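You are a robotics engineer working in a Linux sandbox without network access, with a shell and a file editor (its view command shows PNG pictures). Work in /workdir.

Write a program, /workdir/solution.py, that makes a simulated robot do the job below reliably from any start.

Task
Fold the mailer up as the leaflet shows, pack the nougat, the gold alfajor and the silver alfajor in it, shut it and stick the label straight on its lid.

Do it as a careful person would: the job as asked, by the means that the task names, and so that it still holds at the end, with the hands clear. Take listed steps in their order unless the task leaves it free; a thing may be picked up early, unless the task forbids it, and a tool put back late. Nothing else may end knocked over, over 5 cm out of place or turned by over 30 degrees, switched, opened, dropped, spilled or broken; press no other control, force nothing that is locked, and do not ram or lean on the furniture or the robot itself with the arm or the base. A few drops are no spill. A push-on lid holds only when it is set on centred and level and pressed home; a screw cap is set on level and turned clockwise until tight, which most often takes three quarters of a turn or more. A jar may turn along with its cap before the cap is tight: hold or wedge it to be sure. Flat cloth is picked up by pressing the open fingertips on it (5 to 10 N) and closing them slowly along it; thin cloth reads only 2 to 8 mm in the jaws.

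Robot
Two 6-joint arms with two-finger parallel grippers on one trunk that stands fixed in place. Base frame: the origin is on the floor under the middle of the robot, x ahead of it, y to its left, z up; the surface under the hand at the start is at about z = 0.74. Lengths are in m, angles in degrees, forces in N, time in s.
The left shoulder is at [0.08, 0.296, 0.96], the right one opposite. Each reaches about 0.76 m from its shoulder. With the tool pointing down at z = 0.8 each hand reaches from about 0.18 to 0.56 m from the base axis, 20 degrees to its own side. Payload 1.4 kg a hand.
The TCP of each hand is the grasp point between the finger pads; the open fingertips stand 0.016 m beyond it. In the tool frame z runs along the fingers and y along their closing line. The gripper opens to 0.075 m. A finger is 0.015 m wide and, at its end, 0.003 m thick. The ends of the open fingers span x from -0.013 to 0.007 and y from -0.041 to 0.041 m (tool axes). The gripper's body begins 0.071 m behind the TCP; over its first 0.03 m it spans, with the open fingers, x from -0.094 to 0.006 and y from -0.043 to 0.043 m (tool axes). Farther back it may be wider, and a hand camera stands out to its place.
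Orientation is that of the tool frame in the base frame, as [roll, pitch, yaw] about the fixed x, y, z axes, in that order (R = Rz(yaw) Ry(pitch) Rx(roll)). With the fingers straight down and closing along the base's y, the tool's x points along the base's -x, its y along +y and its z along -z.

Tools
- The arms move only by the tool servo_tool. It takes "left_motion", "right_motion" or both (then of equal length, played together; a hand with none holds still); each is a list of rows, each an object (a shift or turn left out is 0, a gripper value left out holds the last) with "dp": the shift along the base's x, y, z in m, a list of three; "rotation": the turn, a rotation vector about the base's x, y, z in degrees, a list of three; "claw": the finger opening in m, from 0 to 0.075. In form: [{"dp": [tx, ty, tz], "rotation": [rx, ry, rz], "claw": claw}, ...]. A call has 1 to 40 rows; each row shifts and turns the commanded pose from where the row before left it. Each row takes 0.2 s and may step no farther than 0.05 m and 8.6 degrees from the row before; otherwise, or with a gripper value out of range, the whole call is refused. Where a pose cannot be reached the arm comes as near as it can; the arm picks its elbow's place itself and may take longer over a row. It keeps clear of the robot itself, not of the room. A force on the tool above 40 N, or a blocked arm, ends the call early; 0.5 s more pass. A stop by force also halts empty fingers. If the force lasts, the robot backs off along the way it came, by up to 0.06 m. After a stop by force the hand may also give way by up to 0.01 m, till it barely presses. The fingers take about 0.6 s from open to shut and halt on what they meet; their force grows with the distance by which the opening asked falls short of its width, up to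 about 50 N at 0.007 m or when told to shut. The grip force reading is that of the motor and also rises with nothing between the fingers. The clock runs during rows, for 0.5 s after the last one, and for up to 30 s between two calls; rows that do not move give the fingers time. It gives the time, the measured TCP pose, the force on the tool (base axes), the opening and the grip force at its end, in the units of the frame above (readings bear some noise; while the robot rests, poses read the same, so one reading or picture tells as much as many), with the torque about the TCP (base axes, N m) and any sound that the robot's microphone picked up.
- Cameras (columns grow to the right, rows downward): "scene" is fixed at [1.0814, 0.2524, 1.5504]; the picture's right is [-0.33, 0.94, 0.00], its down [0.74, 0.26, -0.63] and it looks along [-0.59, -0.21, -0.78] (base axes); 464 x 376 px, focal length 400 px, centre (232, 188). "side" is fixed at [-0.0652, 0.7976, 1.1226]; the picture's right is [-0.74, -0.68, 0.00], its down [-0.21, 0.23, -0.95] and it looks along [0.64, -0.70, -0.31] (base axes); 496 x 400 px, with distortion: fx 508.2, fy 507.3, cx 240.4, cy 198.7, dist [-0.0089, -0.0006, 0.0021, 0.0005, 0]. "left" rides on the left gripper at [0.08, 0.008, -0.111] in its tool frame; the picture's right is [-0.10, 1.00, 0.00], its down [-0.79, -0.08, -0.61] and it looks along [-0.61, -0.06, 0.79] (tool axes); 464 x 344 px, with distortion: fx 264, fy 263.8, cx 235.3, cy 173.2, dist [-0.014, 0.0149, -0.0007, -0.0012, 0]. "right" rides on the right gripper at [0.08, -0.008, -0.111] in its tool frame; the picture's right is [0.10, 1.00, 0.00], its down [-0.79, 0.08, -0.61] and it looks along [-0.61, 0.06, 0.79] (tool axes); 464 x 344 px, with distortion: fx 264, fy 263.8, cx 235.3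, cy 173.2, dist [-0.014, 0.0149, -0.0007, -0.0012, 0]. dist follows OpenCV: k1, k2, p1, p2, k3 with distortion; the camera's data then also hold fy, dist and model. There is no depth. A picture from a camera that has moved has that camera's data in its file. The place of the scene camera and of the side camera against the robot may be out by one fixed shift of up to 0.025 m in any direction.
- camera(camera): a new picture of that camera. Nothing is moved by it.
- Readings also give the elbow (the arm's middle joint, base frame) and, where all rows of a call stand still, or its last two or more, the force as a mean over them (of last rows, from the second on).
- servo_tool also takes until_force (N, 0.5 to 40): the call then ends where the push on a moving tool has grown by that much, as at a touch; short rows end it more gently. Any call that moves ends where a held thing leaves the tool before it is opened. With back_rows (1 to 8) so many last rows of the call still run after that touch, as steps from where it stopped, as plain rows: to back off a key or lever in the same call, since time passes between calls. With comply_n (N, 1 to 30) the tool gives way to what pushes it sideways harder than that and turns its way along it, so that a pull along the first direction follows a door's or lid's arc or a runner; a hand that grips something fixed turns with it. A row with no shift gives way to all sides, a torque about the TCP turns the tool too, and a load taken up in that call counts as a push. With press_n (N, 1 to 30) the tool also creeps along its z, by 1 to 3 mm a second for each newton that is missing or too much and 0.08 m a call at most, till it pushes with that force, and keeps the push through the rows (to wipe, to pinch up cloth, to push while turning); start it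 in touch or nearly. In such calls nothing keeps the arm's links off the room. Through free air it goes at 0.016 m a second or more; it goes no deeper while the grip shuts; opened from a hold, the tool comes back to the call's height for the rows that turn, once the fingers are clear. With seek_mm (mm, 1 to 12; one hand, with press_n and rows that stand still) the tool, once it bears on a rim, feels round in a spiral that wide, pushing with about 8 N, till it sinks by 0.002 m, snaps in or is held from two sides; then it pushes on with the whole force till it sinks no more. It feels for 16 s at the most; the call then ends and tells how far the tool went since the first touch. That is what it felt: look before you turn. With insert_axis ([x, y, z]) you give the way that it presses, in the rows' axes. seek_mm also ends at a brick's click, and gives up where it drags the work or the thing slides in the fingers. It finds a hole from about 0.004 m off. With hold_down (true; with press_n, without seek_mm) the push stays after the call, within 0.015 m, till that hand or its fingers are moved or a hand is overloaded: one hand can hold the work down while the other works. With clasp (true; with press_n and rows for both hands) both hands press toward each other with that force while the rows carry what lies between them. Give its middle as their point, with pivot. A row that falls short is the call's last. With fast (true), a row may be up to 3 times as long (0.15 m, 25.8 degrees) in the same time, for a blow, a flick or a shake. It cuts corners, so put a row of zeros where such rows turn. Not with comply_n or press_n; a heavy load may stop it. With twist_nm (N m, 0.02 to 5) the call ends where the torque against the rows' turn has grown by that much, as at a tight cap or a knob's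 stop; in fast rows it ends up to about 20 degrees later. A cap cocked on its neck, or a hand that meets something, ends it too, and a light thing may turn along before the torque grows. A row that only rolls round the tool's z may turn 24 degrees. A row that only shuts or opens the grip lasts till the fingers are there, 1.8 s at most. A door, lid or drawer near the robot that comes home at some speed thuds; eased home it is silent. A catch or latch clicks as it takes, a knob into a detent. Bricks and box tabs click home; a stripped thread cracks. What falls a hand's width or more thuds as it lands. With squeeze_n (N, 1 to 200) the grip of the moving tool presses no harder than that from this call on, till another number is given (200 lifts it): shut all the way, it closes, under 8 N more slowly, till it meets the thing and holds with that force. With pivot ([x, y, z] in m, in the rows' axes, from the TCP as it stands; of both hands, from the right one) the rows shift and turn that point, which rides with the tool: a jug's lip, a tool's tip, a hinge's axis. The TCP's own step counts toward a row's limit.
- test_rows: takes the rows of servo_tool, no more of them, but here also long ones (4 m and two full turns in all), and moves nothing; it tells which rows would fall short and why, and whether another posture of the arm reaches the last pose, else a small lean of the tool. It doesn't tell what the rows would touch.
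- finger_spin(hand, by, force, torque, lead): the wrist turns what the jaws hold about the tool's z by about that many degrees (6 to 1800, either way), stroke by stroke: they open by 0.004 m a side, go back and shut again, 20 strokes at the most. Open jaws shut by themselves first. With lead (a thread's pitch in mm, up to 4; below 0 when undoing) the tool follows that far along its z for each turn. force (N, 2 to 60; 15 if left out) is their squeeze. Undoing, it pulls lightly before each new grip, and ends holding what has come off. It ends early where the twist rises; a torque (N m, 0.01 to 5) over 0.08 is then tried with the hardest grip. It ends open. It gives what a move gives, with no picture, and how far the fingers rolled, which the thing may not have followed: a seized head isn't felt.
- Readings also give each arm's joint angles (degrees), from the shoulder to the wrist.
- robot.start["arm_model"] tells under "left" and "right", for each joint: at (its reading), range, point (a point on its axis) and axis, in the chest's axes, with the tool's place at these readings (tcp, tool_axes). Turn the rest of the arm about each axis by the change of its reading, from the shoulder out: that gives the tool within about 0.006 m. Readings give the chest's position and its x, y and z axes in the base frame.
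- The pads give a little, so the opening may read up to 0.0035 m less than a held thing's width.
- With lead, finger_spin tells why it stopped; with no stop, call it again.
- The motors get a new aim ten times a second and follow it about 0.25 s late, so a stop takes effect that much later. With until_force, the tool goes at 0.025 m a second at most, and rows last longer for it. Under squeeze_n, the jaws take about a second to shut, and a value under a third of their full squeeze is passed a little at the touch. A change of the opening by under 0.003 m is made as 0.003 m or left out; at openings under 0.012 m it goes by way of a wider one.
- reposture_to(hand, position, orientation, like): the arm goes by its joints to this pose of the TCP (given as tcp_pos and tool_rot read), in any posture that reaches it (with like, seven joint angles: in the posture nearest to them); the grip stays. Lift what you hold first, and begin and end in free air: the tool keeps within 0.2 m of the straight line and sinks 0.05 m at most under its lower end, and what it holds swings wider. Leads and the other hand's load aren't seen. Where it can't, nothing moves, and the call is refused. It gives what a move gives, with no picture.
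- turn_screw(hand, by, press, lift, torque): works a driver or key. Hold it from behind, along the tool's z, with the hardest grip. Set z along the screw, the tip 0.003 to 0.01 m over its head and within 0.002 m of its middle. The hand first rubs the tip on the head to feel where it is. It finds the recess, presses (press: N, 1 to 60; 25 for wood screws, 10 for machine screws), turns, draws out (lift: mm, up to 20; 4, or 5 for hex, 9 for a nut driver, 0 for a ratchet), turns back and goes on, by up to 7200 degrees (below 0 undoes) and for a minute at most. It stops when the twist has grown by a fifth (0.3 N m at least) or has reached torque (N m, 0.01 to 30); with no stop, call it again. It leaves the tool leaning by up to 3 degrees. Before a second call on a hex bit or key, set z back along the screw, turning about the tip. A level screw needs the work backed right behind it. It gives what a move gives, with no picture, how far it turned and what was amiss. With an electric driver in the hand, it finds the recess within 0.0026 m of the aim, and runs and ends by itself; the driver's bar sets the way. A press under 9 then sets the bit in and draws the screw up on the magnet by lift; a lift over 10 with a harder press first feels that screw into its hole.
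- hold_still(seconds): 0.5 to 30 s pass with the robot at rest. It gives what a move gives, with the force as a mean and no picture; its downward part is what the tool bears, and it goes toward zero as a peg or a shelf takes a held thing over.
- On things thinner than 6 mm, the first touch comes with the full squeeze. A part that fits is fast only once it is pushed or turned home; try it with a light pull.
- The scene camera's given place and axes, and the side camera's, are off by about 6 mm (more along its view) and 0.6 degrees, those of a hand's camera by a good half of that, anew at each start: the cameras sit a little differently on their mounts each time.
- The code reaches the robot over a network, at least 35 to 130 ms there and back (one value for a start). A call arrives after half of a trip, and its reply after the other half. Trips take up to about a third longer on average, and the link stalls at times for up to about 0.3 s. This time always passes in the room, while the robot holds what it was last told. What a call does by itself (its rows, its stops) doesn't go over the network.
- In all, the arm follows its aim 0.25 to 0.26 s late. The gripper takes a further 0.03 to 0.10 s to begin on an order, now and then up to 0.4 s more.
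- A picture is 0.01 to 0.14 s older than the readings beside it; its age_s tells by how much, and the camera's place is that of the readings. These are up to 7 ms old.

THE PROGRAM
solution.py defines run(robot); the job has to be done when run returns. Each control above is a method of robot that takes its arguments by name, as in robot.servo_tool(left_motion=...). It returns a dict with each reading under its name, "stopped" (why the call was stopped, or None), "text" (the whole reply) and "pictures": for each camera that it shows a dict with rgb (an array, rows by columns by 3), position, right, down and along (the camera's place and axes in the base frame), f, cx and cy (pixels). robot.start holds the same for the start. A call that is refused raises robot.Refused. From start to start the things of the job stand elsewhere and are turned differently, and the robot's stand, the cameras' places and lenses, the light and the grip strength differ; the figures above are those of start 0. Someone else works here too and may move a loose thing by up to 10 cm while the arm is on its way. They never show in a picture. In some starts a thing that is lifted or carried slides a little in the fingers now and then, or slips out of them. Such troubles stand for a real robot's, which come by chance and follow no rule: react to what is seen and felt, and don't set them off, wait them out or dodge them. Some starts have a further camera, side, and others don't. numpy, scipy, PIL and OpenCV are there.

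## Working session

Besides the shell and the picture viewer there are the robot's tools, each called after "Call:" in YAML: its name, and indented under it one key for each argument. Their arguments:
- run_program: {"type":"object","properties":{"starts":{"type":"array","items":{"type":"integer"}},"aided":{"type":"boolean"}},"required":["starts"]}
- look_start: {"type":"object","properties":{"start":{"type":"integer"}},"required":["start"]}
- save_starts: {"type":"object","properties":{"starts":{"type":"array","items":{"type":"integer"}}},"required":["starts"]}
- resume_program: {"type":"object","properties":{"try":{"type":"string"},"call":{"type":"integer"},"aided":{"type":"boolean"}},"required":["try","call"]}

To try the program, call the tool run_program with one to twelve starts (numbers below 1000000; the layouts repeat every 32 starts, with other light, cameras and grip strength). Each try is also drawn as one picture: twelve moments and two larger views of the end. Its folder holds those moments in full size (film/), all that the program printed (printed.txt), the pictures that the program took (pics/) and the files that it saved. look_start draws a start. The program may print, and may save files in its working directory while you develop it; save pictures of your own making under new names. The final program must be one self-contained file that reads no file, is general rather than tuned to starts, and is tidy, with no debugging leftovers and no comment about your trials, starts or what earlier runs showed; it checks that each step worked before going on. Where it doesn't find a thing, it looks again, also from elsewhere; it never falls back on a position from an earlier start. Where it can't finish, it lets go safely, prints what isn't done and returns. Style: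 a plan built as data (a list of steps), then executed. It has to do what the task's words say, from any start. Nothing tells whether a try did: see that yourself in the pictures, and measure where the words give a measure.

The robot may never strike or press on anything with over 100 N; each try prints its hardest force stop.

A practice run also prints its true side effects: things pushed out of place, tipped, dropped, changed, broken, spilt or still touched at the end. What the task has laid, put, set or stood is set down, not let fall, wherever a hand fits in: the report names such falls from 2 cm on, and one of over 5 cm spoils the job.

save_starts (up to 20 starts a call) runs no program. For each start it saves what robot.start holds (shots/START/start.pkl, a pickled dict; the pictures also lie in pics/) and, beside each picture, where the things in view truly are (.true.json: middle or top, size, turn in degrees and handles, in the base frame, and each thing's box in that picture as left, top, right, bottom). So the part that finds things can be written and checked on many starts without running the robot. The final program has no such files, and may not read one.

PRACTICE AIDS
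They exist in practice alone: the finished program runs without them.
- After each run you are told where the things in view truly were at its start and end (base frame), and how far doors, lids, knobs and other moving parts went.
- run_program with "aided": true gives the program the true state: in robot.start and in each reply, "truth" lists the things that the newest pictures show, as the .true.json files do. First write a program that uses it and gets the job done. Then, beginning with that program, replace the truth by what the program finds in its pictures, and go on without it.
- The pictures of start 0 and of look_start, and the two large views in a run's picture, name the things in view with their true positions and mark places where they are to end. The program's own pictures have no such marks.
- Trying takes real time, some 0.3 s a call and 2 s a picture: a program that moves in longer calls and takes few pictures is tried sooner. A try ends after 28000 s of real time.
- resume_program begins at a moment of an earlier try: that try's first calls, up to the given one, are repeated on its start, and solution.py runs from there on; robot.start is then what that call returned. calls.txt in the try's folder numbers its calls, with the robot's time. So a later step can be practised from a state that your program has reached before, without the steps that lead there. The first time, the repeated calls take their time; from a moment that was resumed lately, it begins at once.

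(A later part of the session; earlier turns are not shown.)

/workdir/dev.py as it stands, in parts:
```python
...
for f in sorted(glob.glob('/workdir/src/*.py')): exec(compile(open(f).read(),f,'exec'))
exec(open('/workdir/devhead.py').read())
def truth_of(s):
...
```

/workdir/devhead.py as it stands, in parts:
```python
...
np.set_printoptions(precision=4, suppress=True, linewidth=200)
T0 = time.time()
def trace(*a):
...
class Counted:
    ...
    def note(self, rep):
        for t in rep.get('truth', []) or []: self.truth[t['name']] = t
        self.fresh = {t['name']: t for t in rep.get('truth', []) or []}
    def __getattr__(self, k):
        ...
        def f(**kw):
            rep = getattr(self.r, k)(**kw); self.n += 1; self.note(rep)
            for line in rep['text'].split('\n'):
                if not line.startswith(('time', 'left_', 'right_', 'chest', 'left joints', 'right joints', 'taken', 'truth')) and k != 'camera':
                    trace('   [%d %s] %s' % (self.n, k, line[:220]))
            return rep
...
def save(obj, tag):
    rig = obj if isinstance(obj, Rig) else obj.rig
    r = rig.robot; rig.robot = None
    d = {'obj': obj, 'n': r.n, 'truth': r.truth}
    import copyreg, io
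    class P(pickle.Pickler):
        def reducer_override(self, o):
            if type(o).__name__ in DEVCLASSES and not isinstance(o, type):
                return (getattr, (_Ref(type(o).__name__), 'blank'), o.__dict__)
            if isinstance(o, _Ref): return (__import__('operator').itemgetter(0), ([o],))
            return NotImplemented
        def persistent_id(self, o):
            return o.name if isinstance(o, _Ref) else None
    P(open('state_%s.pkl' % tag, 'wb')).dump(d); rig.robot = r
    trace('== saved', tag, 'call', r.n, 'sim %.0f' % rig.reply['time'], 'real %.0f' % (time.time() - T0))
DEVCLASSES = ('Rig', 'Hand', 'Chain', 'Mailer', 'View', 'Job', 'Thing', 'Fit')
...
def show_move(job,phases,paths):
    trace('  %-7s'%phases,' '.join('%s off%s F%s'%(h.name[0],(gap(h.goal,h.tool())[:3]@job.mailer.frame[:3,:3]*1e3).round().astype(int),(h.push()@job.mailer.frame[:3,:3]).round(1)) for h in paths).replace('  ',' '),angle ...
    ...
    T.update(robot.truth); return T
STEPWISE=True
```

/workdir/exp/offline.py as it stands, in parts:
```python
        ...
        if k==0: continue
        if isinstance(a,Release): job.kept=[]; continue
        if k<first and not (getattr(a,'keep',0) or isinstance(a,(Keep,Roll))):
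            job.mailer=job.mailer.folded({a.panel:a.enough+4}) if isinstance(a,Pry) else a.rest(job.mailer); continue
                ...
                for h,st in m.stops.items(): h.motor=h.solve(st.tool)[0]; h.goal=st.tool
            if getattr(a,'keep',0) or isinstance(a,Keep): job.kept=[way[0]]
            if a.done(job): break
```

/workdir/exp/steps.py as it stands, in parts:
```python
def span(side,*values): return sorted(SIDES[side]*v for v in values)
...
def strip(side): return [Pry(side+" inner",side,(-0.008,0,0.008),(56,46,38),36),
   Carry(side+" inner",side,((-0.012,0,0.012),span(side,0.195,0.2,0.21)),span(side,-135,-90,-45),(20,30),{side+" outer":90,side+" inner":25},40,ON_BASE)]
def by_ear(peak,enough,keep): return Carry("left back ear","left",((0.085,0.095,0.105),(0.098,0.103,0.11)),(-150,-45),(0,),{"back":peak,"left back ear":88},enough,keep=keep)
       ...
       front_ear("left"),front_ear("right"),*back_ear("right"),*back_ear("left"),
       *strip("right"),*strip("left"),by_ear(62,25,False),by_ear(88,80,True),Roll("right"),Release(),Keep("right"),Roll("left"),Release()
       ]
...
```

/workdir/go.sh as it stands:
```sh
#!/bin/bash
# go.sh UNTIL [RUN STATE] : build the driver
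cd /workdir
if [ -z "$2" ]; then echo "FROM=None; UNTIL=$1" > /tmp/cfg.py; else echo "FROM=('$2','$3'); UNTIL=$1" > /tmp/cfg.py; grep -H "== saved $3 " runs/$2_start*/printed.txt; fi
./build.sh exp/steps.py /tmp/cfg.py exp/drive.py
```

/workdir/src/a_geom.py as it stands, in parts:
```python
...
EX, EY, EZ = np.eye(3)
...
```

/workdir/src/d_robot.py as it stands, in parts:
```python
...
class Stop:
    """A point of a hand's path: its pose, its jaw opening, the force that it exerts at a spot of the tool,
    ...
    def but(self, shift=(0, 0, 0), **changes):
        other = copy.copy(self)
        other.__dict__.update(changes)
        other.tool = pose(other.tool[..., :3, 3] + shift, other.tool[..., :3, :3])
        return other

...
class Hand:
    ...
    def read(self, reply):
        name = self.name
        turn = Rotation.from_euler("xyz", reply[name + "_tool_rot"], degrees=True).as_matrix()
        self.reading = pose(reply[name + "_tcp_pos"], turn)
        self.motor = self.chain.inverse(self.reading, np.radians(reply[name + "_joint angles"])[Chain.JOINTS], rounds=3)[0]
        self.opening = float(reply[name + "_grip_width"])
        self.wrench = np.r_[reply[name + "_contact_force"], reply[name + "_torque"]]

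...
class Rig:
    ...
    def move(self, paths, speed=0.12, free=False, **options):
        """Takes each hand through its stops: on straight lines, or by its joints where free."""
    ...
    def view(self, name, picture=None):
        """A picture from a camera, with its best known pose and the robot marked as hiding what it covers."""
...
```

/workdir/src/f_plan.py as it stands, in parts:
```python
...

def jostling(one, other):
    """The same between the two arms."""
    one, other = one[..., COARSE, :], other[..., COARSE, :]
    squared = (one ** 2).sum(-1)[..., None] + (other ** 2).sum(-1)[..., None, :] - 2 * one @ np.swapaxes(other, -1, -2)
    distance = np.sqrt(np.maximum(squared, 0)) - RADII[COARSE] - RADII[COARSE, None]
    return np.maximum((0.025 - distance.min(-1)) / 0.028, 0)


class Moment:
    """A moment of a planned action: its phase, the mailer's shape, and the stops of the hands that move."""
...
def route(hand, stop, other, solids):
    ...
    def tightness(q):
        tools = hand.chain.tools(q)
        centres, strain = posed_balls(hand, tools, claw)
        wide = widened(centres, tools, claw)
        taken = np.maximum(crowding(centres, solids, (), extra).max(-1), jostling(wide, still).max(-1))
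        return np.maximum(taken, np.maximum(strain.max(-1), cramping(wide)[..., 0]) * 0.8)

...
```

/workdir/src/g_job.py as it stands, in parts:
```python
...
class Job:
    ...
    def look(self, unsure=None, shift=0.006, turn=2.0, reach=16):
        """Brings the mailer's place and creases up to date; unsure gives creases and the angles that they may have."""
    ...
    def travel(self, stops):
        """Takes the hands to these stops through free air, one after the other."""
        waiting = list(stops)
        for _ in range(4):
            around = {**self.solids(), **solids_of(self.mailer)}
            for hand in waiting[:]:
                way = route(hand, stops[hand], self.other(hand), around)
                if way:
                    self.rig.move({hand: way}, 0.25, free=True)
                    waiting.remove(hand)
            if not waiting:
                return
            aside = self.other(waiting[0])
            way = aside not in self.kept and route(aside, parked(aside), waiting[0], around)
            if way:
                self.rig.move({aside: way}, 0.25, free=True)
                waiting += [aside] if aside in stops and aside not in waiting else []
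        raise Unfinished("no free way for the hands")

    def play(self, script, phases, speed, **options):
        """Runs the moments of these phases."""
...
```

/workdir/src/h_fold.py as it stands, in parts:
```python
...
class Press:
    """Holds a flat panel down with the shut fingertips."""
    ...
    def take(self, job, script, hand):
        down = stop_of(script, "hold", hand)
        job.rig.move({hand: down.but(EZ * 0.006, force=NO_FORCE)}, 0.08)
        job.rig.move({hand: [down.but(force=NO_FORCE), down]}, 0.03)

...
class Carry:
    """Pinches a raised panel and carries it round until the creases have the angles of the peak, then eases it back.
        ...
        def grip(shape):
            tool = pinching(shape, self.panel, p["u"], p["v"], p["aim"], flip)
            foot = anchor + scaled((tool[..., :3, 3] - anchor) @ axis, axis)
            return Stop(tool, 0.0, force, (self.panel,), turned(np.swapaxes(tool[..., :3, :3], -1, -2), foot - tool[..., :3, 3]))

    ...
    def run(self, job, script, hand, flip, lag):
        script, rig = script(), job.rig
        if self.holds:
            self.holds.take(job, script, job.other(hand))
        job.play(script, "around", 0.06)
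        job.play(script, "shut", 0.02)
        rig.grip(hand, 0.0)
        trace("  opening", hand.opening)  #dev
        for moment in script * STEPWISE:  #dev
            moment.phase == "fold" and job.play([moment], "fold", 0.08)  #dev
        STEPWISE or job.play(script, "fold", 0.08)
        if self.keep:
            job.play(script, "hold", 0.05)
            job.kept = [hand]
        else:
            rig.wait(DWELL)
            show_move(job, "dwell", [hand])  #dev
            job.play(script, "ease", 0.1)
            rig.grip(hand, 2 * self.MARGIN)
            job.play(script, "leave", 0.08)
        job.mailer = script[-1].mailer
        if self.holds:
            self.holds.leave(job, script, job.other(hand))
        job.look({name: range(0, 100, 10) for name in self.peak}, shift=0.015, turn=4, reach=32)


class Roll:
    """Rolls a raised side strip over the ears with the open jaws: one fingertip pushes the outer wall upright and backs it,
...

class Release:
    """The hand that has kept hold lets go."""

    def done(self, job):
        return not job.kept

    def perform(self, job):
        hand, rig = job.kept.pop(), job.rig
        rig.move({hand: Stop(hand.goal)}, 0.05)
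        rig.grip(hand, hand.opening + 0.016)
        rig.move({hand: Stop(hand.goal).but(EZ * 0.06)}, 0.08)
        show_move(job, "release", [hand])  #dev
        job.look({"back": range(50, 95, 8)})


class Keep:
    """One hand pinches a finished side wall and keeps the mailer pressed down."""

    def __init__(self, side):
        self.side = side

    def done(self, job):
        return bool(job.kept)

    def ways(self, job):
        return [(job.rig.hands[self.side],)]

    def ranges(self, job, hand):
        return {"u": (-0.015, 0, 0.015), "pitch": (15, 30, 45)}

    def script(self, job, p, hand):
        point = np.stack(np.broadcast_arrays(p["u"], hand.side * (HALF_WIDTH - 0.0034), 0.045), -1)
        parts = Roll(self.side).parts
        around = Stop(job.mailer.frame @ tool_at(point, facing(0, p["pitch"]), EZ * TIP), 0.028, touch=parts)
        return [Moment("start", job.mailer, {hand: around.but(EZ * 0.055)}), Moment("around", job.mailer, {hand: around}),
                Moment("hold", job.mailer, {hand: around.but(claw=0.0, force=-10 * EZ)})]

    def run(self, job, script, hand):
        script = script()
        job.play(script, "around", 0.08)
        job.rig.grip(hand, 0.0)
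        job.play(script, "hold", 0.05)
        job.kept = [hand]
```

```bash
cd /workdir; python3 - <<'E'
s=open('src/f_plan.py').read()
s=s.replace('def jostling(one, other):','def jostling(one, other, extra=0.0):')
s=s.replace('return np.maximum((0.025 - distance.min(-1)) / 0.028, 0)','return np.maximum((0.03 + extra - distance.min(-1)) / (0.03 + extra), 0)')
s=s.replace('jostling(wide, still).max(-1))','jostling(wide, still, 2 * extra).max(-1))')
open('src/f_plan.py','w').write(s)
s=open('src/g_job.py').read()
s=s.replace('''                if way:
                    self.rig.move({hand: way}, 0.25, free=True)
                    waiting.remove(hand)''','''                if way and self.rig.move({hand: way}, 0.25, free=True):
                    waiting.remove(hand)''')
open('src/g_job.py','w').write(s)
s=open('devhead.py').read()
s=s.replace("rep = getattr(self.r, k)(**kw); self.n += 1; self.note(rep)","t=time.time(); rep = getattr(self.r, k)(**kw); self.n += 1; self.note(rep); e=SPENT.setdefault(k,[0,0,0,0]); e[0]+=1; e[1]+=time.time()-t; e[2]+=len(rep.get('pictures') or {}); e[3]+=rep.get('time',0) and rep['time']-SPENT['t']; SPENT['t']=rep.get('time',SPENT['t'])")
s=s.replace("T0 = time.time()","T0 = time.time(); SPENT={'t':0}")
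s=s.replace("'real %.0f' % (time.time() - T0))","'real %.0f' % (time.time() - T0), {k:np.round(v).astype(int).tolist() for k,v in SPENT.items() if k!='t'})")
s=s.replace("STEPWISE=True","STEPWISE=False")
open('devhead.py','w').write(s)
s=open('src/h_fold.py').read()
s=s.replace('''        for moment in script * STEPWISE:  #dev
            moment.phase in ("push", "roll") and (job.play([moment], moment.phase, 0.04), rig.view("scene"))  #dev
        STEPWISE or job.play(script, "push roll", 0.04)''','''        for moment in script:  #dev
            moment.phase in ("push", "roll") and (job.play([moment], moment.phase, 0.04), rig.view("scene"), rig.view(hand.name))  #dev
        True or job.play(script, "push roll", 0.04)''')
open('src/h_fold.py','w').write(s)
s=open('exp/steps.py').read()
s=s.replace('''*strip("right"),*strip("left"),by_ear(62,25,False),by_ear(88,80,True),Roll("right"),Release(),Keep("right"),Roll("left")''','''*strip("right"),strip("left")[0],by_ear(62,25,False),by_ear(88,80,True),Roll("right"),Release(),Keep("right"),Carry("left inner","left",((-0.012,0,0.012),span("left",0.195,0.2,0.21)),span("left",-135,-90,-45),(20,30),{"left outer":90,"left inner":25},40),Roll("left")''')
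open('exp/steps.py','w').write(s)
E
./go.sh 15 033 9
```

```text
runs/033_start14/printed.txt:== saved 9 call 322 sim 642 real 769
```

Call:
resume_program:
  try: "033_start14"
  call: 322
  aided: true

```text
start 14: the program ran to its end; ended at 1097 s after 234 calls; force stops 0; side effects: none; picture: runs/034_start14/film.png
truly, at the start (base frame, m): mailer middle [0.456, 0.097, 0.741], turned -85.0 degrees; nougat middle [0.643, 0.29, 0.748], turned -30.0 degrees; mailer inside top [0.46, 0.097, 0.743], turned -85.0 degrees; gold alfajor middle [0.465, -0.243, 0.749], turned -52.0 degrees; silver alfajor middle [0.514, -0.333, 0.749], turned 104.0 degrees; label middle [0.549, -0.16, 0.815], turned -93.0 degrees; mailer front wall middle [0.366, 0.089, 0.741], turned to -0.0 degrees (shut 90.0, open 0.0); mailer left front ear middle [0.358, 0.193, 0.741], turned to -0.0 degrees (shut 90.0, open 0.0); mailer right inner wall middle [0.473, -0.102, 0.741], turned to 0.0 degrees (shut 90.0, open 0.0); mailer left outer wall middle [0.445, 0.216, 0.741], turned to -0.0 degrees (shut 90.0, open 0.0); mailer right front ear middle [0.376, -0.015, 0.741], turned to -0.0 degrees (shut 90.0, open 0.0); mailer right wall top middle [0.469, -0.063, 0.741], turned to 0.0 degrees (shut 90.0, open 0.0); mailer left wall top middle [0.442, 0.256, 0.741], turned to 0.0 degrees (shut 90.0, open 0.0); mailer right outer wall middle [0.466, -0.023, 0.741], turned to -0.0 degrees (shut 90.0, open 0.0); mailer left inner wall middle [0.439, 0.295, 0.741], turned to 0.0 degrees (shut 90.0, open 0.0); label feeder middle [0.59, -0.163, 0.777], turned -93.0 degrees
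truly, at the end (base frame, m): mailer middle [0.416, 0.121, 0.769], turned -81.0 degrees; nougat middle [0.643, 0.29, 0.748], turned -30.0 degrees; mailer inside top [0.42, 0.121, 0.768], turned -81.0 degrees; gold alfajor middle [0.465, -0.243, 0.749], turned -52.0 degrees; silver alfajor middle [0.514, -0.333, 0.749], turned 104.0 degrees; label middle [0.549, -0.16, 0.815], turned -93.0 degrees; mailer left front ear middle [0.387, 0.201, 0.827], turned to 81.0 degrees (shut 90.0, open 0.0); mailer left back ear middle [0.484, 0.215, 0.766], turned to 82.3 degrees (shut 90.0, open 0.0); mailer left outer wall middle [0.397, 0.239, 0.77], turned to 0.4 degrees (shut 90.0, open 0.0); mailer left wall top middle [0.392, 0.279, 0.77], turned to 0.8 degrees (shut 90.0, open 0.0); mailer left inner wall middle [0.398, 0.311, 0.79], turned to 37.7 degrees (shut 90.0, open 0.0); mailer front wall middle [0.376, 0.115, 0.832], turned to 70.5 degrees (shut 90.0, open 0.0); mailer back wall middle [0.498, 0.133, 0.742], turned to 30.4 degrees (shut 90.0, open 0.0); mailer left lid wing middle [0.57, 0.245, 0.743], turned to 0.9 degrees (shut 90.0, open 0.0); mailer right front ear middle [0.412, 0.036, 0.826], turned to 82.8 degrees (shut 90.0, open 0.0); mailer lid middle [0.586, 0.147, 0.742], turned to 0.2 degrees (shut 90.0, open 0.0)
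truly, parts that move: mailer front wall turns from 90 (shut) to 0 (open) degrees: -0 at the start, -0 to 81.5 on the way, 70.5 at the end; mailer left front ear turns from 90 (shut) to 0 (open) degrees: -0 at the start, -0 to 81.5 on the way, 81 at the end; mailer right inner wall turns from 90 (shut) to 0 (open) degrees: 0 at the start, 0 to 77.2 on the way, 39.6 at the end; mailer left outer wall turns from 90 (shut) to 0 (open) degrees: -0 at the start, -1.8 to 0.8 on the way, 0.4 at the end; mailer right front ear turns from 90 (shut) to 0 (open) degrees: -0 at the start, -1.5 to 141.1 on the way, 82.8 at the end; mailer right wall top turns from 90 (shut) to 0 (open) degrees: 0 at the start, -3.2 to 5.4 on the way, 1.4 at the end; mailer left wall top turns from 90 (shut) to 0 (open) degrees: 0 at the start, -5.4 to 5 on the way, 0.8 at the end; mailer right outer wall turns from 90 (shut) to 0 (open) degrees: -0 at the start, -1.2 to 81.1 on the way, 44.4 at the end
lidw1 Lt1 Rbe81 M[0.4, 0.122, 0.741] 6
  ease    l off[ 2 2 -1] F[ 0.1 -0.2 1. ] b32 f70 Lbe82 Lfe81 Li38 Llidw1 Lt1 Rbe81 M[0.402, 0.121, 0.742] 8
  leave   l off[ 1 0 -1] F[-0.2 0.1 1.3] b30 f70 Lbe82 Lfe81 Li38 Llidw1 Lt1 Rfe83 M[0.411, 0.122, 0.768] 8
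  look [(161, 310), (105, 205), (41, 227)] err -5.3 -3.1 -0.1 f 71/70 b 0/30 Lfe 78/81 Lbe 83/82 Li 41/38 Rfe 79/83 Rbe 83/? Ro 31/? Ri 45/?
PLAN Carry left back ear ['left', -1, 0] cost 1.38 worst 0.26 2 u=0.0957 v=0.108 aim=-99.9 call 526
  look [(115, 284), (105, 176), (39, 228)] err -2.4 -5.8 0.1 f 71/70 b 0/30 Lfe 78/81 Lbe 83/82 Li 42/38 Rfe 79/? Rbe 84/81 Ro 31/? Ri 45/?
  around  l off[ 1 1 -2] F[ 1. -0.1 1.5] b30 f70 Lbe82 Lfe81 Li38 Llidw1 Lt1 Rbe81 M[0.411, 0.122, 0.768] 8
  shut    l off[ 1 1 -2] F[ 1. -0.1 1.5] b30 f70 Lbe82 Lfe81 Li38 Llidw1 Lt1 Rbe81 M[0.413, 0.12, 0.768] 9
  opening 0.002
  fold    l off[0 2 0] F[ 0.5 -0.6 -6.5] b62 f70 Lbe88 Lfe81 Li38 Llidw1 Lt1 Rbe81 M[0.405, 0.118, 0.741] 9
  dwell   l off[0 2 0] F[ 0.1 -0.5 -6.5] b62 f70 Lbe88 Lfe81 Li38 Llidw1 Lt1 Rbe81 M[0.405, 0.119, 0.741] 9
  ease    l off[ 1 2 -2] F[-0.1 -0.1 1.8] b32 f70 Lbe83 Lfe81 Li38 Llidw1 Lt1 Rbe81 M[0.402, 0.119, 0.742] 8
  leave   l off[ 2 0 -2] F[-0.5 0.3 2.3] b31 f70 Lbe83 Lfe81 Li38 Llidw1 Lt1 Rfe83 M[0.411, 0.12, 0.769] 8
  look [(162, 304), (110, 204), (36, 227)] err -6.0 -2.8 0.5 f 71/70 b 0/31 Lfe 78/81 Lbe 83/83 Li 43/38 Rfe 79/83 Rbe 83/81 Ro 30/? Ri 45/?
PLAN Carry left back ear ['left', -1, 0] cost 1.36 worst 0.25 2 u=0.0949 v=0.107 aim=-100 call 541
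  look [(121, 283), (105, 177), (38, 226)] err -5.4 -1.7 0.2 f 71/70 b 0/31 Lfe 78/81 Lbe 83/83 Li 44/38 Rfe 79/? Rbe 82/81 Ro 30/? Ri 45/?
  around  l off[ 3 1 -1] F[ 1. -0.2 1.2] b31 f70 Lbe83 Lfe81 Li38 Llidw1 Lt1 Rbe81 M[0.411, 0.12, 0.769] 8
  shut    l off[3 1 0] F[ 1. -0.1 0.8] b31 f70 Lbe82 Lfe81 Li38 Llidw1 Lt1 Rbe81 M[0.411, 0.121, 0.77] 9
  opening 0.002
  fold    l off[1 1 2] F[ 1.4 -0.6 -7.3] b62 f70 Lbe88 Lfe81 Li38 Llidw1 Lt1 Rbe81 M[0.404, 0.12, 0.742] 8
  dwell   l off[2 1 2] F[ 0.7 -0.5 -7. ] b62 f70 Lbe88 Lfe81 Li38 Llidw1 Lt1 Rbe81 M[0.404, 0.12, 0.742] 8
  ease    l off[6 0 1] F[-0.9 0.1 1.7] b32 f70 Lbe82 Lfe81 Li38 Llidw1 Lt1 Rbe81 M[0.407, 0.119, 0.742] 9
  leave   l off[ 2 2 -2] F[-0.3 0.1 1.5] b30 f70 Lbe82 Lfe81 Li38 Llidw1 Lt1 Rfe83 M[0.416, 0.121, 0.769] 9
  look [(169, 310), (131, 209), (33, 228)] err -6.6 -2.3 -0.2 f 71/70 b 0/30 Lfe 78/81 Lbe 83/82 Li 45/38 Rfe 79/83 Rbe 82/? Ro 29/? Ri 45/?
UNFINISHED 12 not done
```

```bash
cd /workdir; cut -c1-220 runs/034_start14/printed.txt | head -90
```

```text
PLAN Pry right inner ['right', -1, 38] cost 0.69 worst 0.29 3 side=-0.264 along=0.00431 pitch=14 end pitch=12.3 tilt=0.791 call 322
  look [(235, 260), (248, 383), (95, 115)] err 0.5 -0.2 -0.5 f 71/70 Lfe 82/81 Lbe 83/? Rfe 79/82 Rbe 83/81
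  near    r off[-2 -1 -1] F[ 1. -0.1 0.7] f70 Rbe81 Rfe82 Rlidw1 M[0.408, 0.121, 0.742] 7
  press   r off[-5 -4 -2] F[ 0.7 -1.9 -11.8] f70 Rbe81 Rfe82 Rlidw1 M[0.408, 0.121, 0.742] 7
  opening 0.0637 0.075
  roll    r off[-2 -2 2] F[ 2.5 0.9 -9.3] f70 Rbe81 Rfe82 Ri36 Rlidw1 Rt1 M[0.408, 0.117, 0.742] 7
  opening 0.0634
  leave   r off[-3 0 0] F[ 0.9 -0.5 0.8] f70 Rbe81 Rfe82 Ri13 Rlidw1 Rt-2 M[0.408, 0.117, 0.742] 7
  look [(232, 255), (260, 378), (67, 91)] err 1.0 -0.4 -0.2 f 71/70 Lfe 81/? Lbe 83/? Rfe 79/82 Rbe 83/81 Ri 9/13
PLAN Pry right inner ['right', -1, 38] cost 0.98 worst 0.41 3 side=0.224 along=0.00614 pitch=14 end pitch=14.3 tilt=0.811 call 339
  look [(233, 258), (252, 378), (88, 108)] err 0.9 0.2 -0.2 f 71/70 Lfe 81/? Lbe 83/? Rfe 79/82 Rbe 83/81 Ri 9/13
  near    r off[-2 0 -1] F[ 0.9 -0.3 1.1] f70 Rbe81 Rfe82 Ri13 Rlidw1 Rt-2 M[0.408, 0.117, 0.742] 7
  press   r off[-5 -1 -3] F[ 1.  -2.6 -10.7] f70 Rbe81 Rfe82 Ri12 Rlidw1 Rt-2 M[0.408, 0.117, 0.742] 7
  opening 0.0703 0.075
  roll    r off[-1 1 2] F[ 2.7 0.8 -9.4] f70 Rbe81 Rfe82 Ri46 Rlidw1 Rt1 M[0.408, 0.117, 0.742] 7
  opening 0.0696
  leave   r off[-1 1 1] F[1.2 0.1 1.3] f70 Rbe81 Rfe82 Ri23 Rlidw1 Rt-1 M[0.408, 0.117, 0.742] 7
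  look [(232, 257), (244, 372), (73, 90)] err 1.1 -1.0 -0.0 f 71/70 Lfe 81/? Lbe 83/? Rfe 79/82 Rbe 83/81 Ri 20/23
PLAN Pry right inner ['right', -1, 38] cost 1.15 worst 0.46 3 side=-0.0241 along=0.00644 pitch=14 end pitch=14.4 tilt=0.581 call 355
  look [(233, 257), (244, 370), (94, 116)] err 0.9 -0.3 -0.2 f 71/70 Lfe 81/? Lbe 83/? Rfe 79/82 Rbe 83/81 Ri 21/23
  near    r off[-4 -1 -2] F[ 1. -0.2 1. ] f70 Rbe81 Rfe82 Ri23 Rlidw1 Rt-1 M[0.408, 0.117, 0.742] 7
  press   r off[-5 -3 -2] F[ 1.  -2.5 -11.1] f70 Rbe81 Rfe82 Ri16 Rlidw1 Rt-2 M[0.408, 0.117, 0.742] 7
  opening 0.0696 0.07493041160581994
  roll    r off[-2 -1 2] F[ 2.2 0.4 -9.9] f70 Rbe81 Rfe82 Ri51 Rlidw1 Rt1 M[0.408, 0.116, 0.742] 7
  opening 0.069
  leave   r off[-2 1 0] F[0.9 0. 0.7] f70 Rbe81 Rfe82 Ri26 Rlidw1 Rt-1 M[0.408, 0.116, 0.742] 7
  look [(233, 256), (248, 371), (70, 92)] err 1.0 -0.7 0.1 f 71/70 Lfe 81/? Lbe 83/? Rfe 79/82 Rbe 83/81 Ri 24/26
PLAN Pry right inner ['right', -1, 38] cost 1.12 worst 0.44 3 side=-1 along=0.00679 pitch=14 end pitch=14.4 tilt=0.567 call 371
  look [(235, 257), (243, 370), (90, 113)] err 0.7 0.2 -0.1 f 71/70 Lfe 81/? Lbe 83/? Rfe 79/82 Rbe 83/81 Ri 24/26
  near    r off[-3 -1 -1] F[1. 0. 0.8] f70 Rbe81 Rfe82 Ri26 Rlidw1 Rt-1 M[0.408, 0.116, 0.742] 7
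  press   r off[-5 -2 -3] F[ 0.6 -2.6 -10.9] f70 Rbe81 Rfe82 Ri26 Rlidw1 Rt-0 M[0.408, 0.116, 0.742] 7
  opening 0.0647 0.07324742251053346
   [381 servo_tool] stopped in row 16 (right hand): the held thing left the tool; the commanded pose is now the measured one
cut short stopped in row 16 (right hand): the held thing left the tool; the commanded pose is now the measured one []
  roll    r off[0 0 0] F[0.1 1.9 1.1] f70 Rbe81 Rfe82 Ri77 Rlidw1 Rt3 M[0.408, 0.114, 0.742] 8
  opening 0.0515
  leave   r off[ 0 -1 1] F[-0.2 0.3 -0.8] f70 Rbe81 Rfe82 Ri39 Rlidw1 M[0.407, 0.114, 0.742] 8
  look [(232, 257), (253, 369), (73, 95)] err 1.1 -0.8 -0.6 f 71/70 Lfe 81/? Lbe 83/? Rfe 79/82 Rbe 83/81 Ri 38/39
== saved 10 call 387 sim 762 real 583 {'servo_tool': [37, 99, 0, 747], 'camera': [24, 15, 24, 0], 'hold_still': [3, 17, 0, 14], 'reposture_to': [1, 1, 0, 1]}
PLAN Carry right inner ['right', 1, 20] cost 2.13 worst 0.25 1 u=0.000597 v=-0.204 aim=60.7 hold u=0.00862 hold v=0.191 hold heading=-68.3 hold pitch=13.7 hold roll=-3.61 call 387
  look [(204, 233), (207, 259), (169, 221)] err 0.8 -1.8 -0.2 f 70/? Lfe 81/81 Lbe 84/82 Rfe 79/82 Rbe 83/? Ri 43/39
  around  r off[ 3 -2 2] F[ 0.4 0.8 -0.9] Lbe82 Lfe81 Rbe81 Rfe82 Ri39 M[0.407, 0.114, 0.742] 8
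  shut    r off[ 4 -2 5] F[ 1.4 1.6 -3.3] Lbe82 Lfe81 Rbe81 Rfe82 Ri57 Rt4 M[0.407, 0.113, 0.742] 8
  opening 0.002
  fold    r off[ 7 -14  6] F[-1.  2.5 -0.5] Lbe82 Lfe81 Li0 Lt-0 Rbe81 Rfe82 Ri42 Ro72 Rt3 M[0.406, 0.113, 0.742] 7
  dwell   r off[ 7 -13  6] F[-0.9 2.6 -0.4] Lbe82 Lfe81 Li0 Lt-0 Rbe81 Rfe82 Ri42 Ro73 Rt3 M[0.406, 0.112, 0.742] 7
  ease    r off[ 1 -5 2] F[-0.  0.8 -1.1] Lbe82 Lfe81 Li0 Rbe81 Rfe82 Ri47 Ro44 Rt3 M[0.404, 0.112, 0.742] 7
  leave   r off[ 2 -2 4] F[ 0.3 0.2 -1.2] Lbe82 Lfe81 Li0 Rbe81 Rfe82 Ri40 Ro39 Rt1 M[0.404, 0.112, 0.742] 7
  look [(209, 244), (199, 261), (185, 216)] err 1.3 -1.5 0.1 f 70/? Lfe 80/81 Lbe 83/82 Rfe 79/82 Rbe 83/81 Ro 38/39 Ri 46/40
PLAN Carry right inner ['right', 1, 20] cost 1.94 worst 0.25 1 u=-0.000923 v=-0.204 aim=61.6 hold u=0.00928 hold v=0.188 hold heading=-40.1 hold pitch=11.4 hold roll=-1.91 call 406
  look [(203, 243), (121, 150), (145, 187)] err 0.5 0.0 -0.3 f 71/? Lfe 79/81 Lbe 82/82 Rfe 79/82 Rbe 83/81 Ro 38/39 Ri 45/40
  around  r off[-1 -1 -1] F[ 0.1 0.2 -0.4] Lbe82 Lfe81 Rbe81 Rfe82 Ri40 Ro39 Rt1 M[0.404, 0.112, 0.742] 7
  shut    r off[2 2 2] F[ 0.1 -0.2 -0.2] Lbe82 Lfe81 Li1 Lt-0 Rbe81 Rfe82 Ri58 Ro39 Rt5 M[0.405, 0.112, 0.742] 7
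  opening 0.002
  fold    r off[ 4 -8 2] F[-0.9 1. -0.8] f70 Lbe82 Lfe81 Li1 Lt-0 Rfe86 Ri34 Ro81 Rt1 M[0.405, 0.112, 0.742] 7
  dwell   r off[ 3 -8 2] F[-0.7 1.2 -0.7] f70 Lbe82 Lfe81 Li1 Lt-0 Rfe86 Ri34 Ro81 Rt1 M[0.405, 0.112, 0.742] 7
  ease    r off[ 0 -2 1] F[ 0.1 0.4 -0.6] Lbe82 Lfe81 Li0 Lo1 Rbe81 Rfe83 Ri45 Ro48 Rt2 M[0.404, 0.112, 0.743] 7
  leave   r off[ 2 -1 4] F[ 0.2 0.1 -0.7] f70 Lbe82 Lfe81 Li0 Rfe83 Ri40 Ro44 Rt1 M[0.404, 0.112, 0.742] 7
  look [(204, 241), (112, 146), (149, 195)] err 1.0 -0.6 -0.2 f 71/70 Lfe 79/81 Lbe 82/82 Rfe 79/83 Rbe 83/? Ro 44/44 Ri 46/40
== saved 11 call 425 sim 848 real 715 {'servo_tool': [61, 190, 0, 818], 'camera': [36, 23, 36, 0], 'hold_still': [5, 36, 0, 29], 'reposture_to': [1, 1, 0, 1]}
PLAN Pry left inner ['left', 1, 46] cost 0.86 worst 0.39 2 side=0.509 along=-0.0068 pitch=1.13 end pitch=-17 tilt=1.39 call 425
  look [(155, 181), (103, 145), (248, 286)] err -0.5 0.4 -0.9 f 72/70 Lfe 78/81 Lbe 82/82 Rfe 79/83 Rbe 83/? Ro 41/? Ri 46/?
  near    l off[3 0 2] F[ 0.2 -0.2 -0.2] f70 Lbe82 Lfe81 Li0 Llidw1 Rfe83 M[0.404, 0.112, 0.742] 7
  press   l off[2 2 1] F[ 0.9  2. -12.5] f70 Lbe82 Lfe81 Li0 Llidw1 Rfe83 M[0.404, 0.112, 0.742] 7
  opening 0.0587 0.075
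  roll    l off[12 4 4] F[ -0.4 -0.6 -12.8] f70 Lbe82 Lfe81 Li44 Llidw1 Lt1 Rfe83 M[0.403, 0.114, 0.742] 6
  opening 0.0568
  leave   l off[ 2 1 -1] F[ 0.2 -0.8 1.2] f70 Lbe82 Lfe81 Li14 Llidw1 Lt-2 Rfe83 M[0.403, 0.114, 0.742] 7
  look [(202, 222), (49, 96), (220, 250)] err -1.0 1.2 -0.5 f 72/70 Lfe 78/81 Lbe 82/82 Li 14/14 Rfe 79/83 Rbe 83/? Ro 41/? Ri 46/?
PLAN Pry left inner ['left', 1, 46] cost 1.68 worst 0.63 2 side=0.111 along=-0.00406 pitch=-0.622 end pitch=-15.8 tilt=0.567 call 441
  look [(155, 168), (90, 136), (89, 226)] err 0.1 0.7 -0.6 f 72/70 Lfe 78/81 Lbe 82/82 Li 14/14 Rfe 79/83 Rbe 83/? Ro 35/? Ri 46/?
  near    l off[2 1 1] F[ 0.1 -0.3 0.2] f70 Lbe82 Lfe81 Li14 Llidw1 Lt-2 Rfe83 M[0.403, 0.114, 0.742] 7
  press   l off[ 0 1 -1] F[ 0.9  2.3 -10.4] f70 Lbe82 Lfe81 Li14 Llidw1 Lt-1 Rfe83 M[0.403, 0.114, 0.741] 7
  opening 0.0637 0.075
  roll    l off[ 6 -2 3] F[ 0.8  0.3 -11.7] f70 Lbe82 Lfe81 Li57 Llidw1 Lt1 Rfe83 M[0.409, 0.114, 0.742] 8
  opening 0.063
  leave   l off[2 1 0] F[ 0.2 -0.6 0.7] f70 Lbe82 Lfe81 Li30 Llidw1 Lt-1 Rfe83 M[0.409, 0.114, 0.742] 8
  look [(212, 231), (59, 94), (90, 223)] err -1.1 2.3 -0.2 f 72/70 Lfe 78/81 Lbe 82/82 Li 33/30 Rfe 79/83 Rbe 83/? Ro 33/? Ri 46/?
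PLAN Pry left inner ['left', 1, 38] cost 0.85 worst 0.48 3 side=-0.366 along=0.00402 pitch=3.63 end pitch=12.5 tilt=0.675 call 457
  look [(129, 161), (90, 117), (89, 225)] err 1.2 -0.9 0.6 f 71/70 Lfe 78/81 Lbe 82/82 Li 29/30 Rfe 79/83 Rbe 83/? Ro 34/? Ri 46/?
  near    l off[3 0 1] F[ 0.2 -0.2 0.6] f70 Lbe82 Lfe81 Li30 Llidw1 Lt-1 Rfe83 M[0.409, 0.114, 0.742] 8
  press   l off[ 1 1 -1] F[ 0.9  2.1 -10.6] f70 Lbe82 Lfe81 Li30 Llidw1 Rfe83 M[0.409, 0.114, 0.742] 8
  opening 0.0495 0.07063567752620818
  look [(139, 159), (98, 147), (90, 225)] err 0.3 0.5 -0.1 f 72/70 Lfe 78/81 Lbe 82/82 Li 34/30 Rfe 79/83 Rbe 83/? Ro 34/? Ri 46/?
PLAN Pry left inner ['left', 1, 38] cost 0.99 worst 0.49 3 side=-0.713 along=0.00338 pitch=4.22 end pitch=12.2 tilt=1.03 call 470
  look [(133, 158), (86, 115), (94, 225)] err 1.1 -1.5 0.6 f 72/70 Lfe 78/81 Lbe 82/82 Li 31/30 Rfe 79/83 Rbe 83/? Ro 34/? Ri 46/?
  near    l off[ 2 -1 1] F[ 0.2 -0.1 0.2] f70 Lbe82 Lfe81 Li30 Llidw1 Lt1 Rfe83 M[0.408, 0.116, 0.742] 8
  press   l off[ 0 2 -1] F[ 1.1  2.1 -10.4] f70 Lbe82 Lfe81 Li30 Llidw1 Rfe83 M[0.408, 0.116, 0.742] 8
  opening 0.0488 0.06910508647787685
  look [(134, 161), (99, 146), (89, 225)] err 1.6 -0.2 0.0 f 71/70 Lfe 78/81 Lbe 82/82 Li 31/30 Rfe 79/83 Rbe 83/? Ro 34/? Ri 46/?
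```

View /workdir/runs/034_start14/film.png

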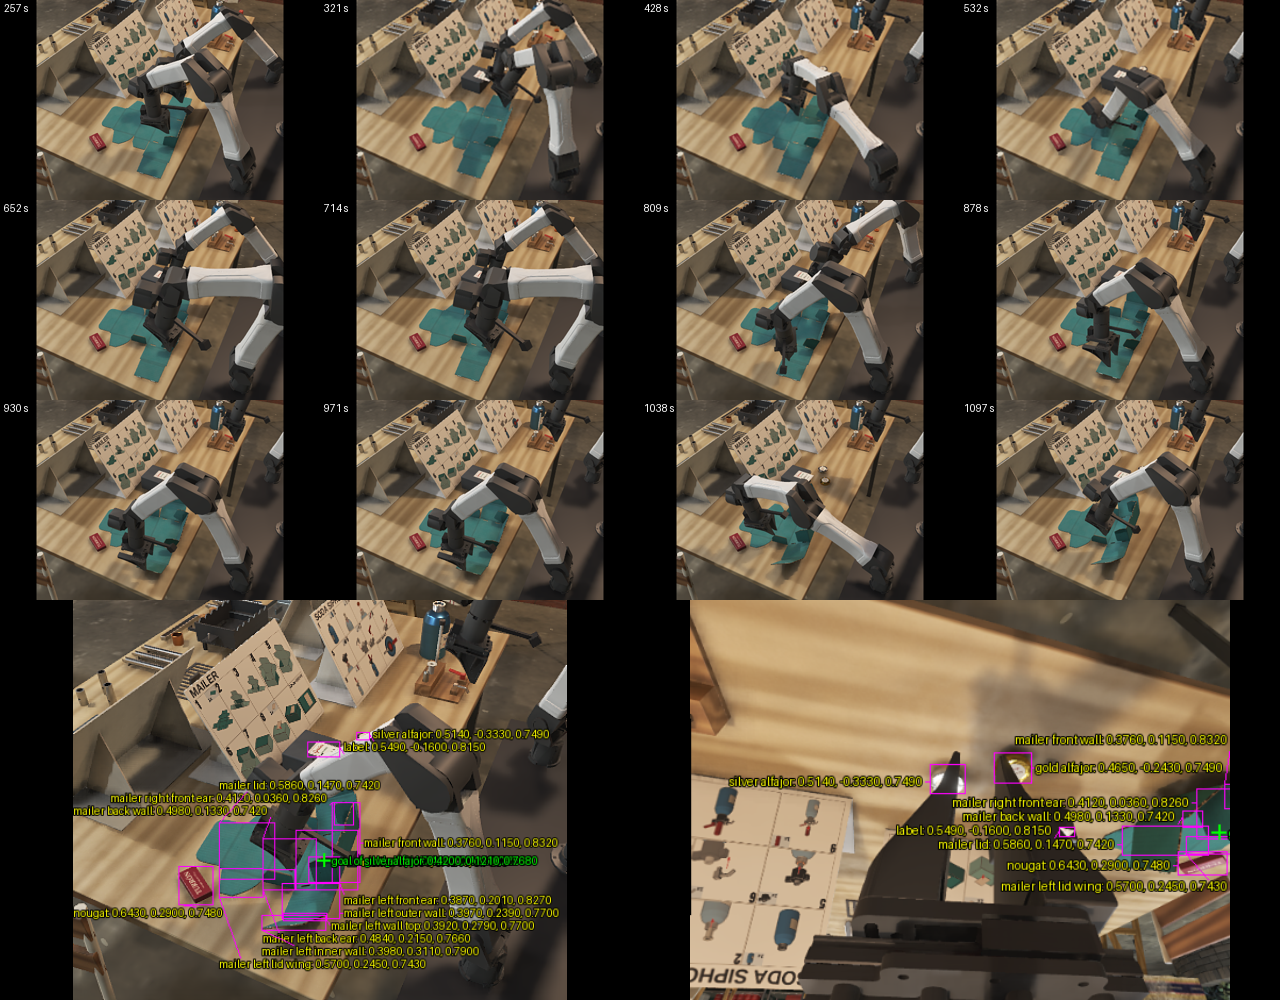

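```bash
cd /workdir; grep "== saved" runs/034_start14/printed.txt | cut -c1-60; python3 - <<'E'
s=open('src/h_fold.py').read()
s=s.replace('''            job.play(script, "hold", 0.05)
            job.kept = [hand]
        else:''','''            job.play(script, "hold", 0.05)
            job.kept.append(hand)
        else:''')
a=s.index('class Release:'); b=s.index('class Keep:')
s=s[:a]+'''class Hold:
    """One hand keeps a flat panel pressed down."""

    def __init__(self, side, press):
        self.side, self.press = side, press

    def done(self, job):
        return job.rig.hands[self.side] in job.kept

    def ways(self, job):
        return [(job.rig.hands[self.side],)]

    def ranges(self, job, hand):
        return self.press.ranges(hand)

    def script(self, job, p, hand):
        start, hold = self.press.script(job, p, hand)
        return [Moment("start", job.mailer, {hand: start}), *hold]

    def run(self, job, script, hand):
        self.press.take(job, script(), hand)
        job.kept.append(hand)


class Release:
    """A hand that has kept hold lets go."""

    def __init__(self, side):
        self.side = side

    def done(self, job):
        return job.rig.hands[self.side] not in job.kept

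    def perform(self, job):
        hand, rig = job.rig.hands[self.side], job.rig
        job.kept.remove(hand)
        rig.move({hand: Stop(hand.goal)}, 0.05)
        rig.grip(hand, hand.opening + 0.016)
        rig.move({hand: Stop(hand.goal).but(EZ * 0.06)}, 0.08)
        show_move(job, "release", [hand])  #dev
        job.look({"back": range(50, 95, 8)})


'''+s[b:]
s=s.replace('''        job.play(script, "hold", 0.05)
        job.kept = [hand]''','''        job.play(script, "hold", 0.05)
        job.kept.append(hand)''')
open('src/h_fold.py','w').write(s)
s=open('exp/steps.py').read()
s=s.replace('''by_ear(62,25,False),by_ear(88,80,True),Roll("right"),Release(),Keep''','''Hold("right",Press("base",(-0.03,0.02),(-0.03,-0.05,-0.06)[::-1])),by_ear(62,22,False),by_ear(88,80,True),Release("right"),Roll("right"),Release("left"),Keep''').replace('Roll("left"),Release()','Roll("left"),Release("right")')
open('exp/steps.py','w').write(s)
s=open('exp/offline.py').read()
s=s.replace("job.kept=[]; continue","job.kept.remove(job.rig.hands[a.side]); continue").replace("isinstance(a,(Keep,Roll))","isinstance(a,(Keep,Roll,Hold))").replace("isinstance(a,Keep): job.kept=[way[0]]","isinstance(a,(Keep,Hold)): job.kept.append(way[0])")
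open('exp/offline.py','w').write(s)
E
python3 exp/offline.py 12:22 14 2>&1 | cut -c1-260
```

```text
== saved 10 call 387 sim 762 real 583 {'servo_tool': [37, 99
== saved 11 call 425 sim 848 real 715 {'servo_tool': [61, 19
== saved 12 call 511 sim 998 real 940 {'servo_tool': [110, 3
start 14 [0.39  0.097] 5
PLAN Hold  ['right'] cost 0.00 worst 0.00 1 hold u=0.00845 hold v=-0.0503 hold heading=23 hold pitch=9.43 hold roll=-0.58 call 0
PLAN Carry left back ear ['left', -1, 0] cost 11.30 worst 1.41 2 u=0.103 v=0.11 aim=-96.4 call 0
  key fold ['left'] [(0.0, 0), (0.0, 0), (0.25, 1), (1.41, 36)] []
PLAN Carry left back ear ['left', -1, 0] cost 7.90 worst 1.39 2 u=0.105 v=0.103 aim=-131 call 0
  key fold ['left'] [(0.0, 0), (0.0, 0), (0.25, 1), (1.39, 36)] []
PLAN Roll  ['right'] cost 2.15 worst 0.65 1 u=0.00652 pitch=45 roll=42.8 call 0
PLAN Keep  ['right'] cost 1.05 worst 0.75 1 u=-0.00572 pitch=29.8 call 0
  key hold ['right'] [(0.0, 0), (0.0, 0), (0.75, 14)] ['r:right inner']
PLAN Carry left inner ['left', -1, 20] cost 9.33 worst 1.81 4 u=0.012 v=0.209 aim=-45 call 0
  key fold ['left'] [(0.0, 0), (0.0, 0), (0.25, 10), (1.81, 36)] []
PLAN Roll  ['left'] cost 3.72 worst 0.87 1 u=-0.000849 pitch=45 roll=42.8 call 0
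  key roll ['left'] [(0.0, 0), (0.0, 0), (0.18, 3), (0.8, 36)] []
  key roll ['left'] [(0.0, 0), (0.0, 0), (0.3, 41), (0.87, 36)] []
```

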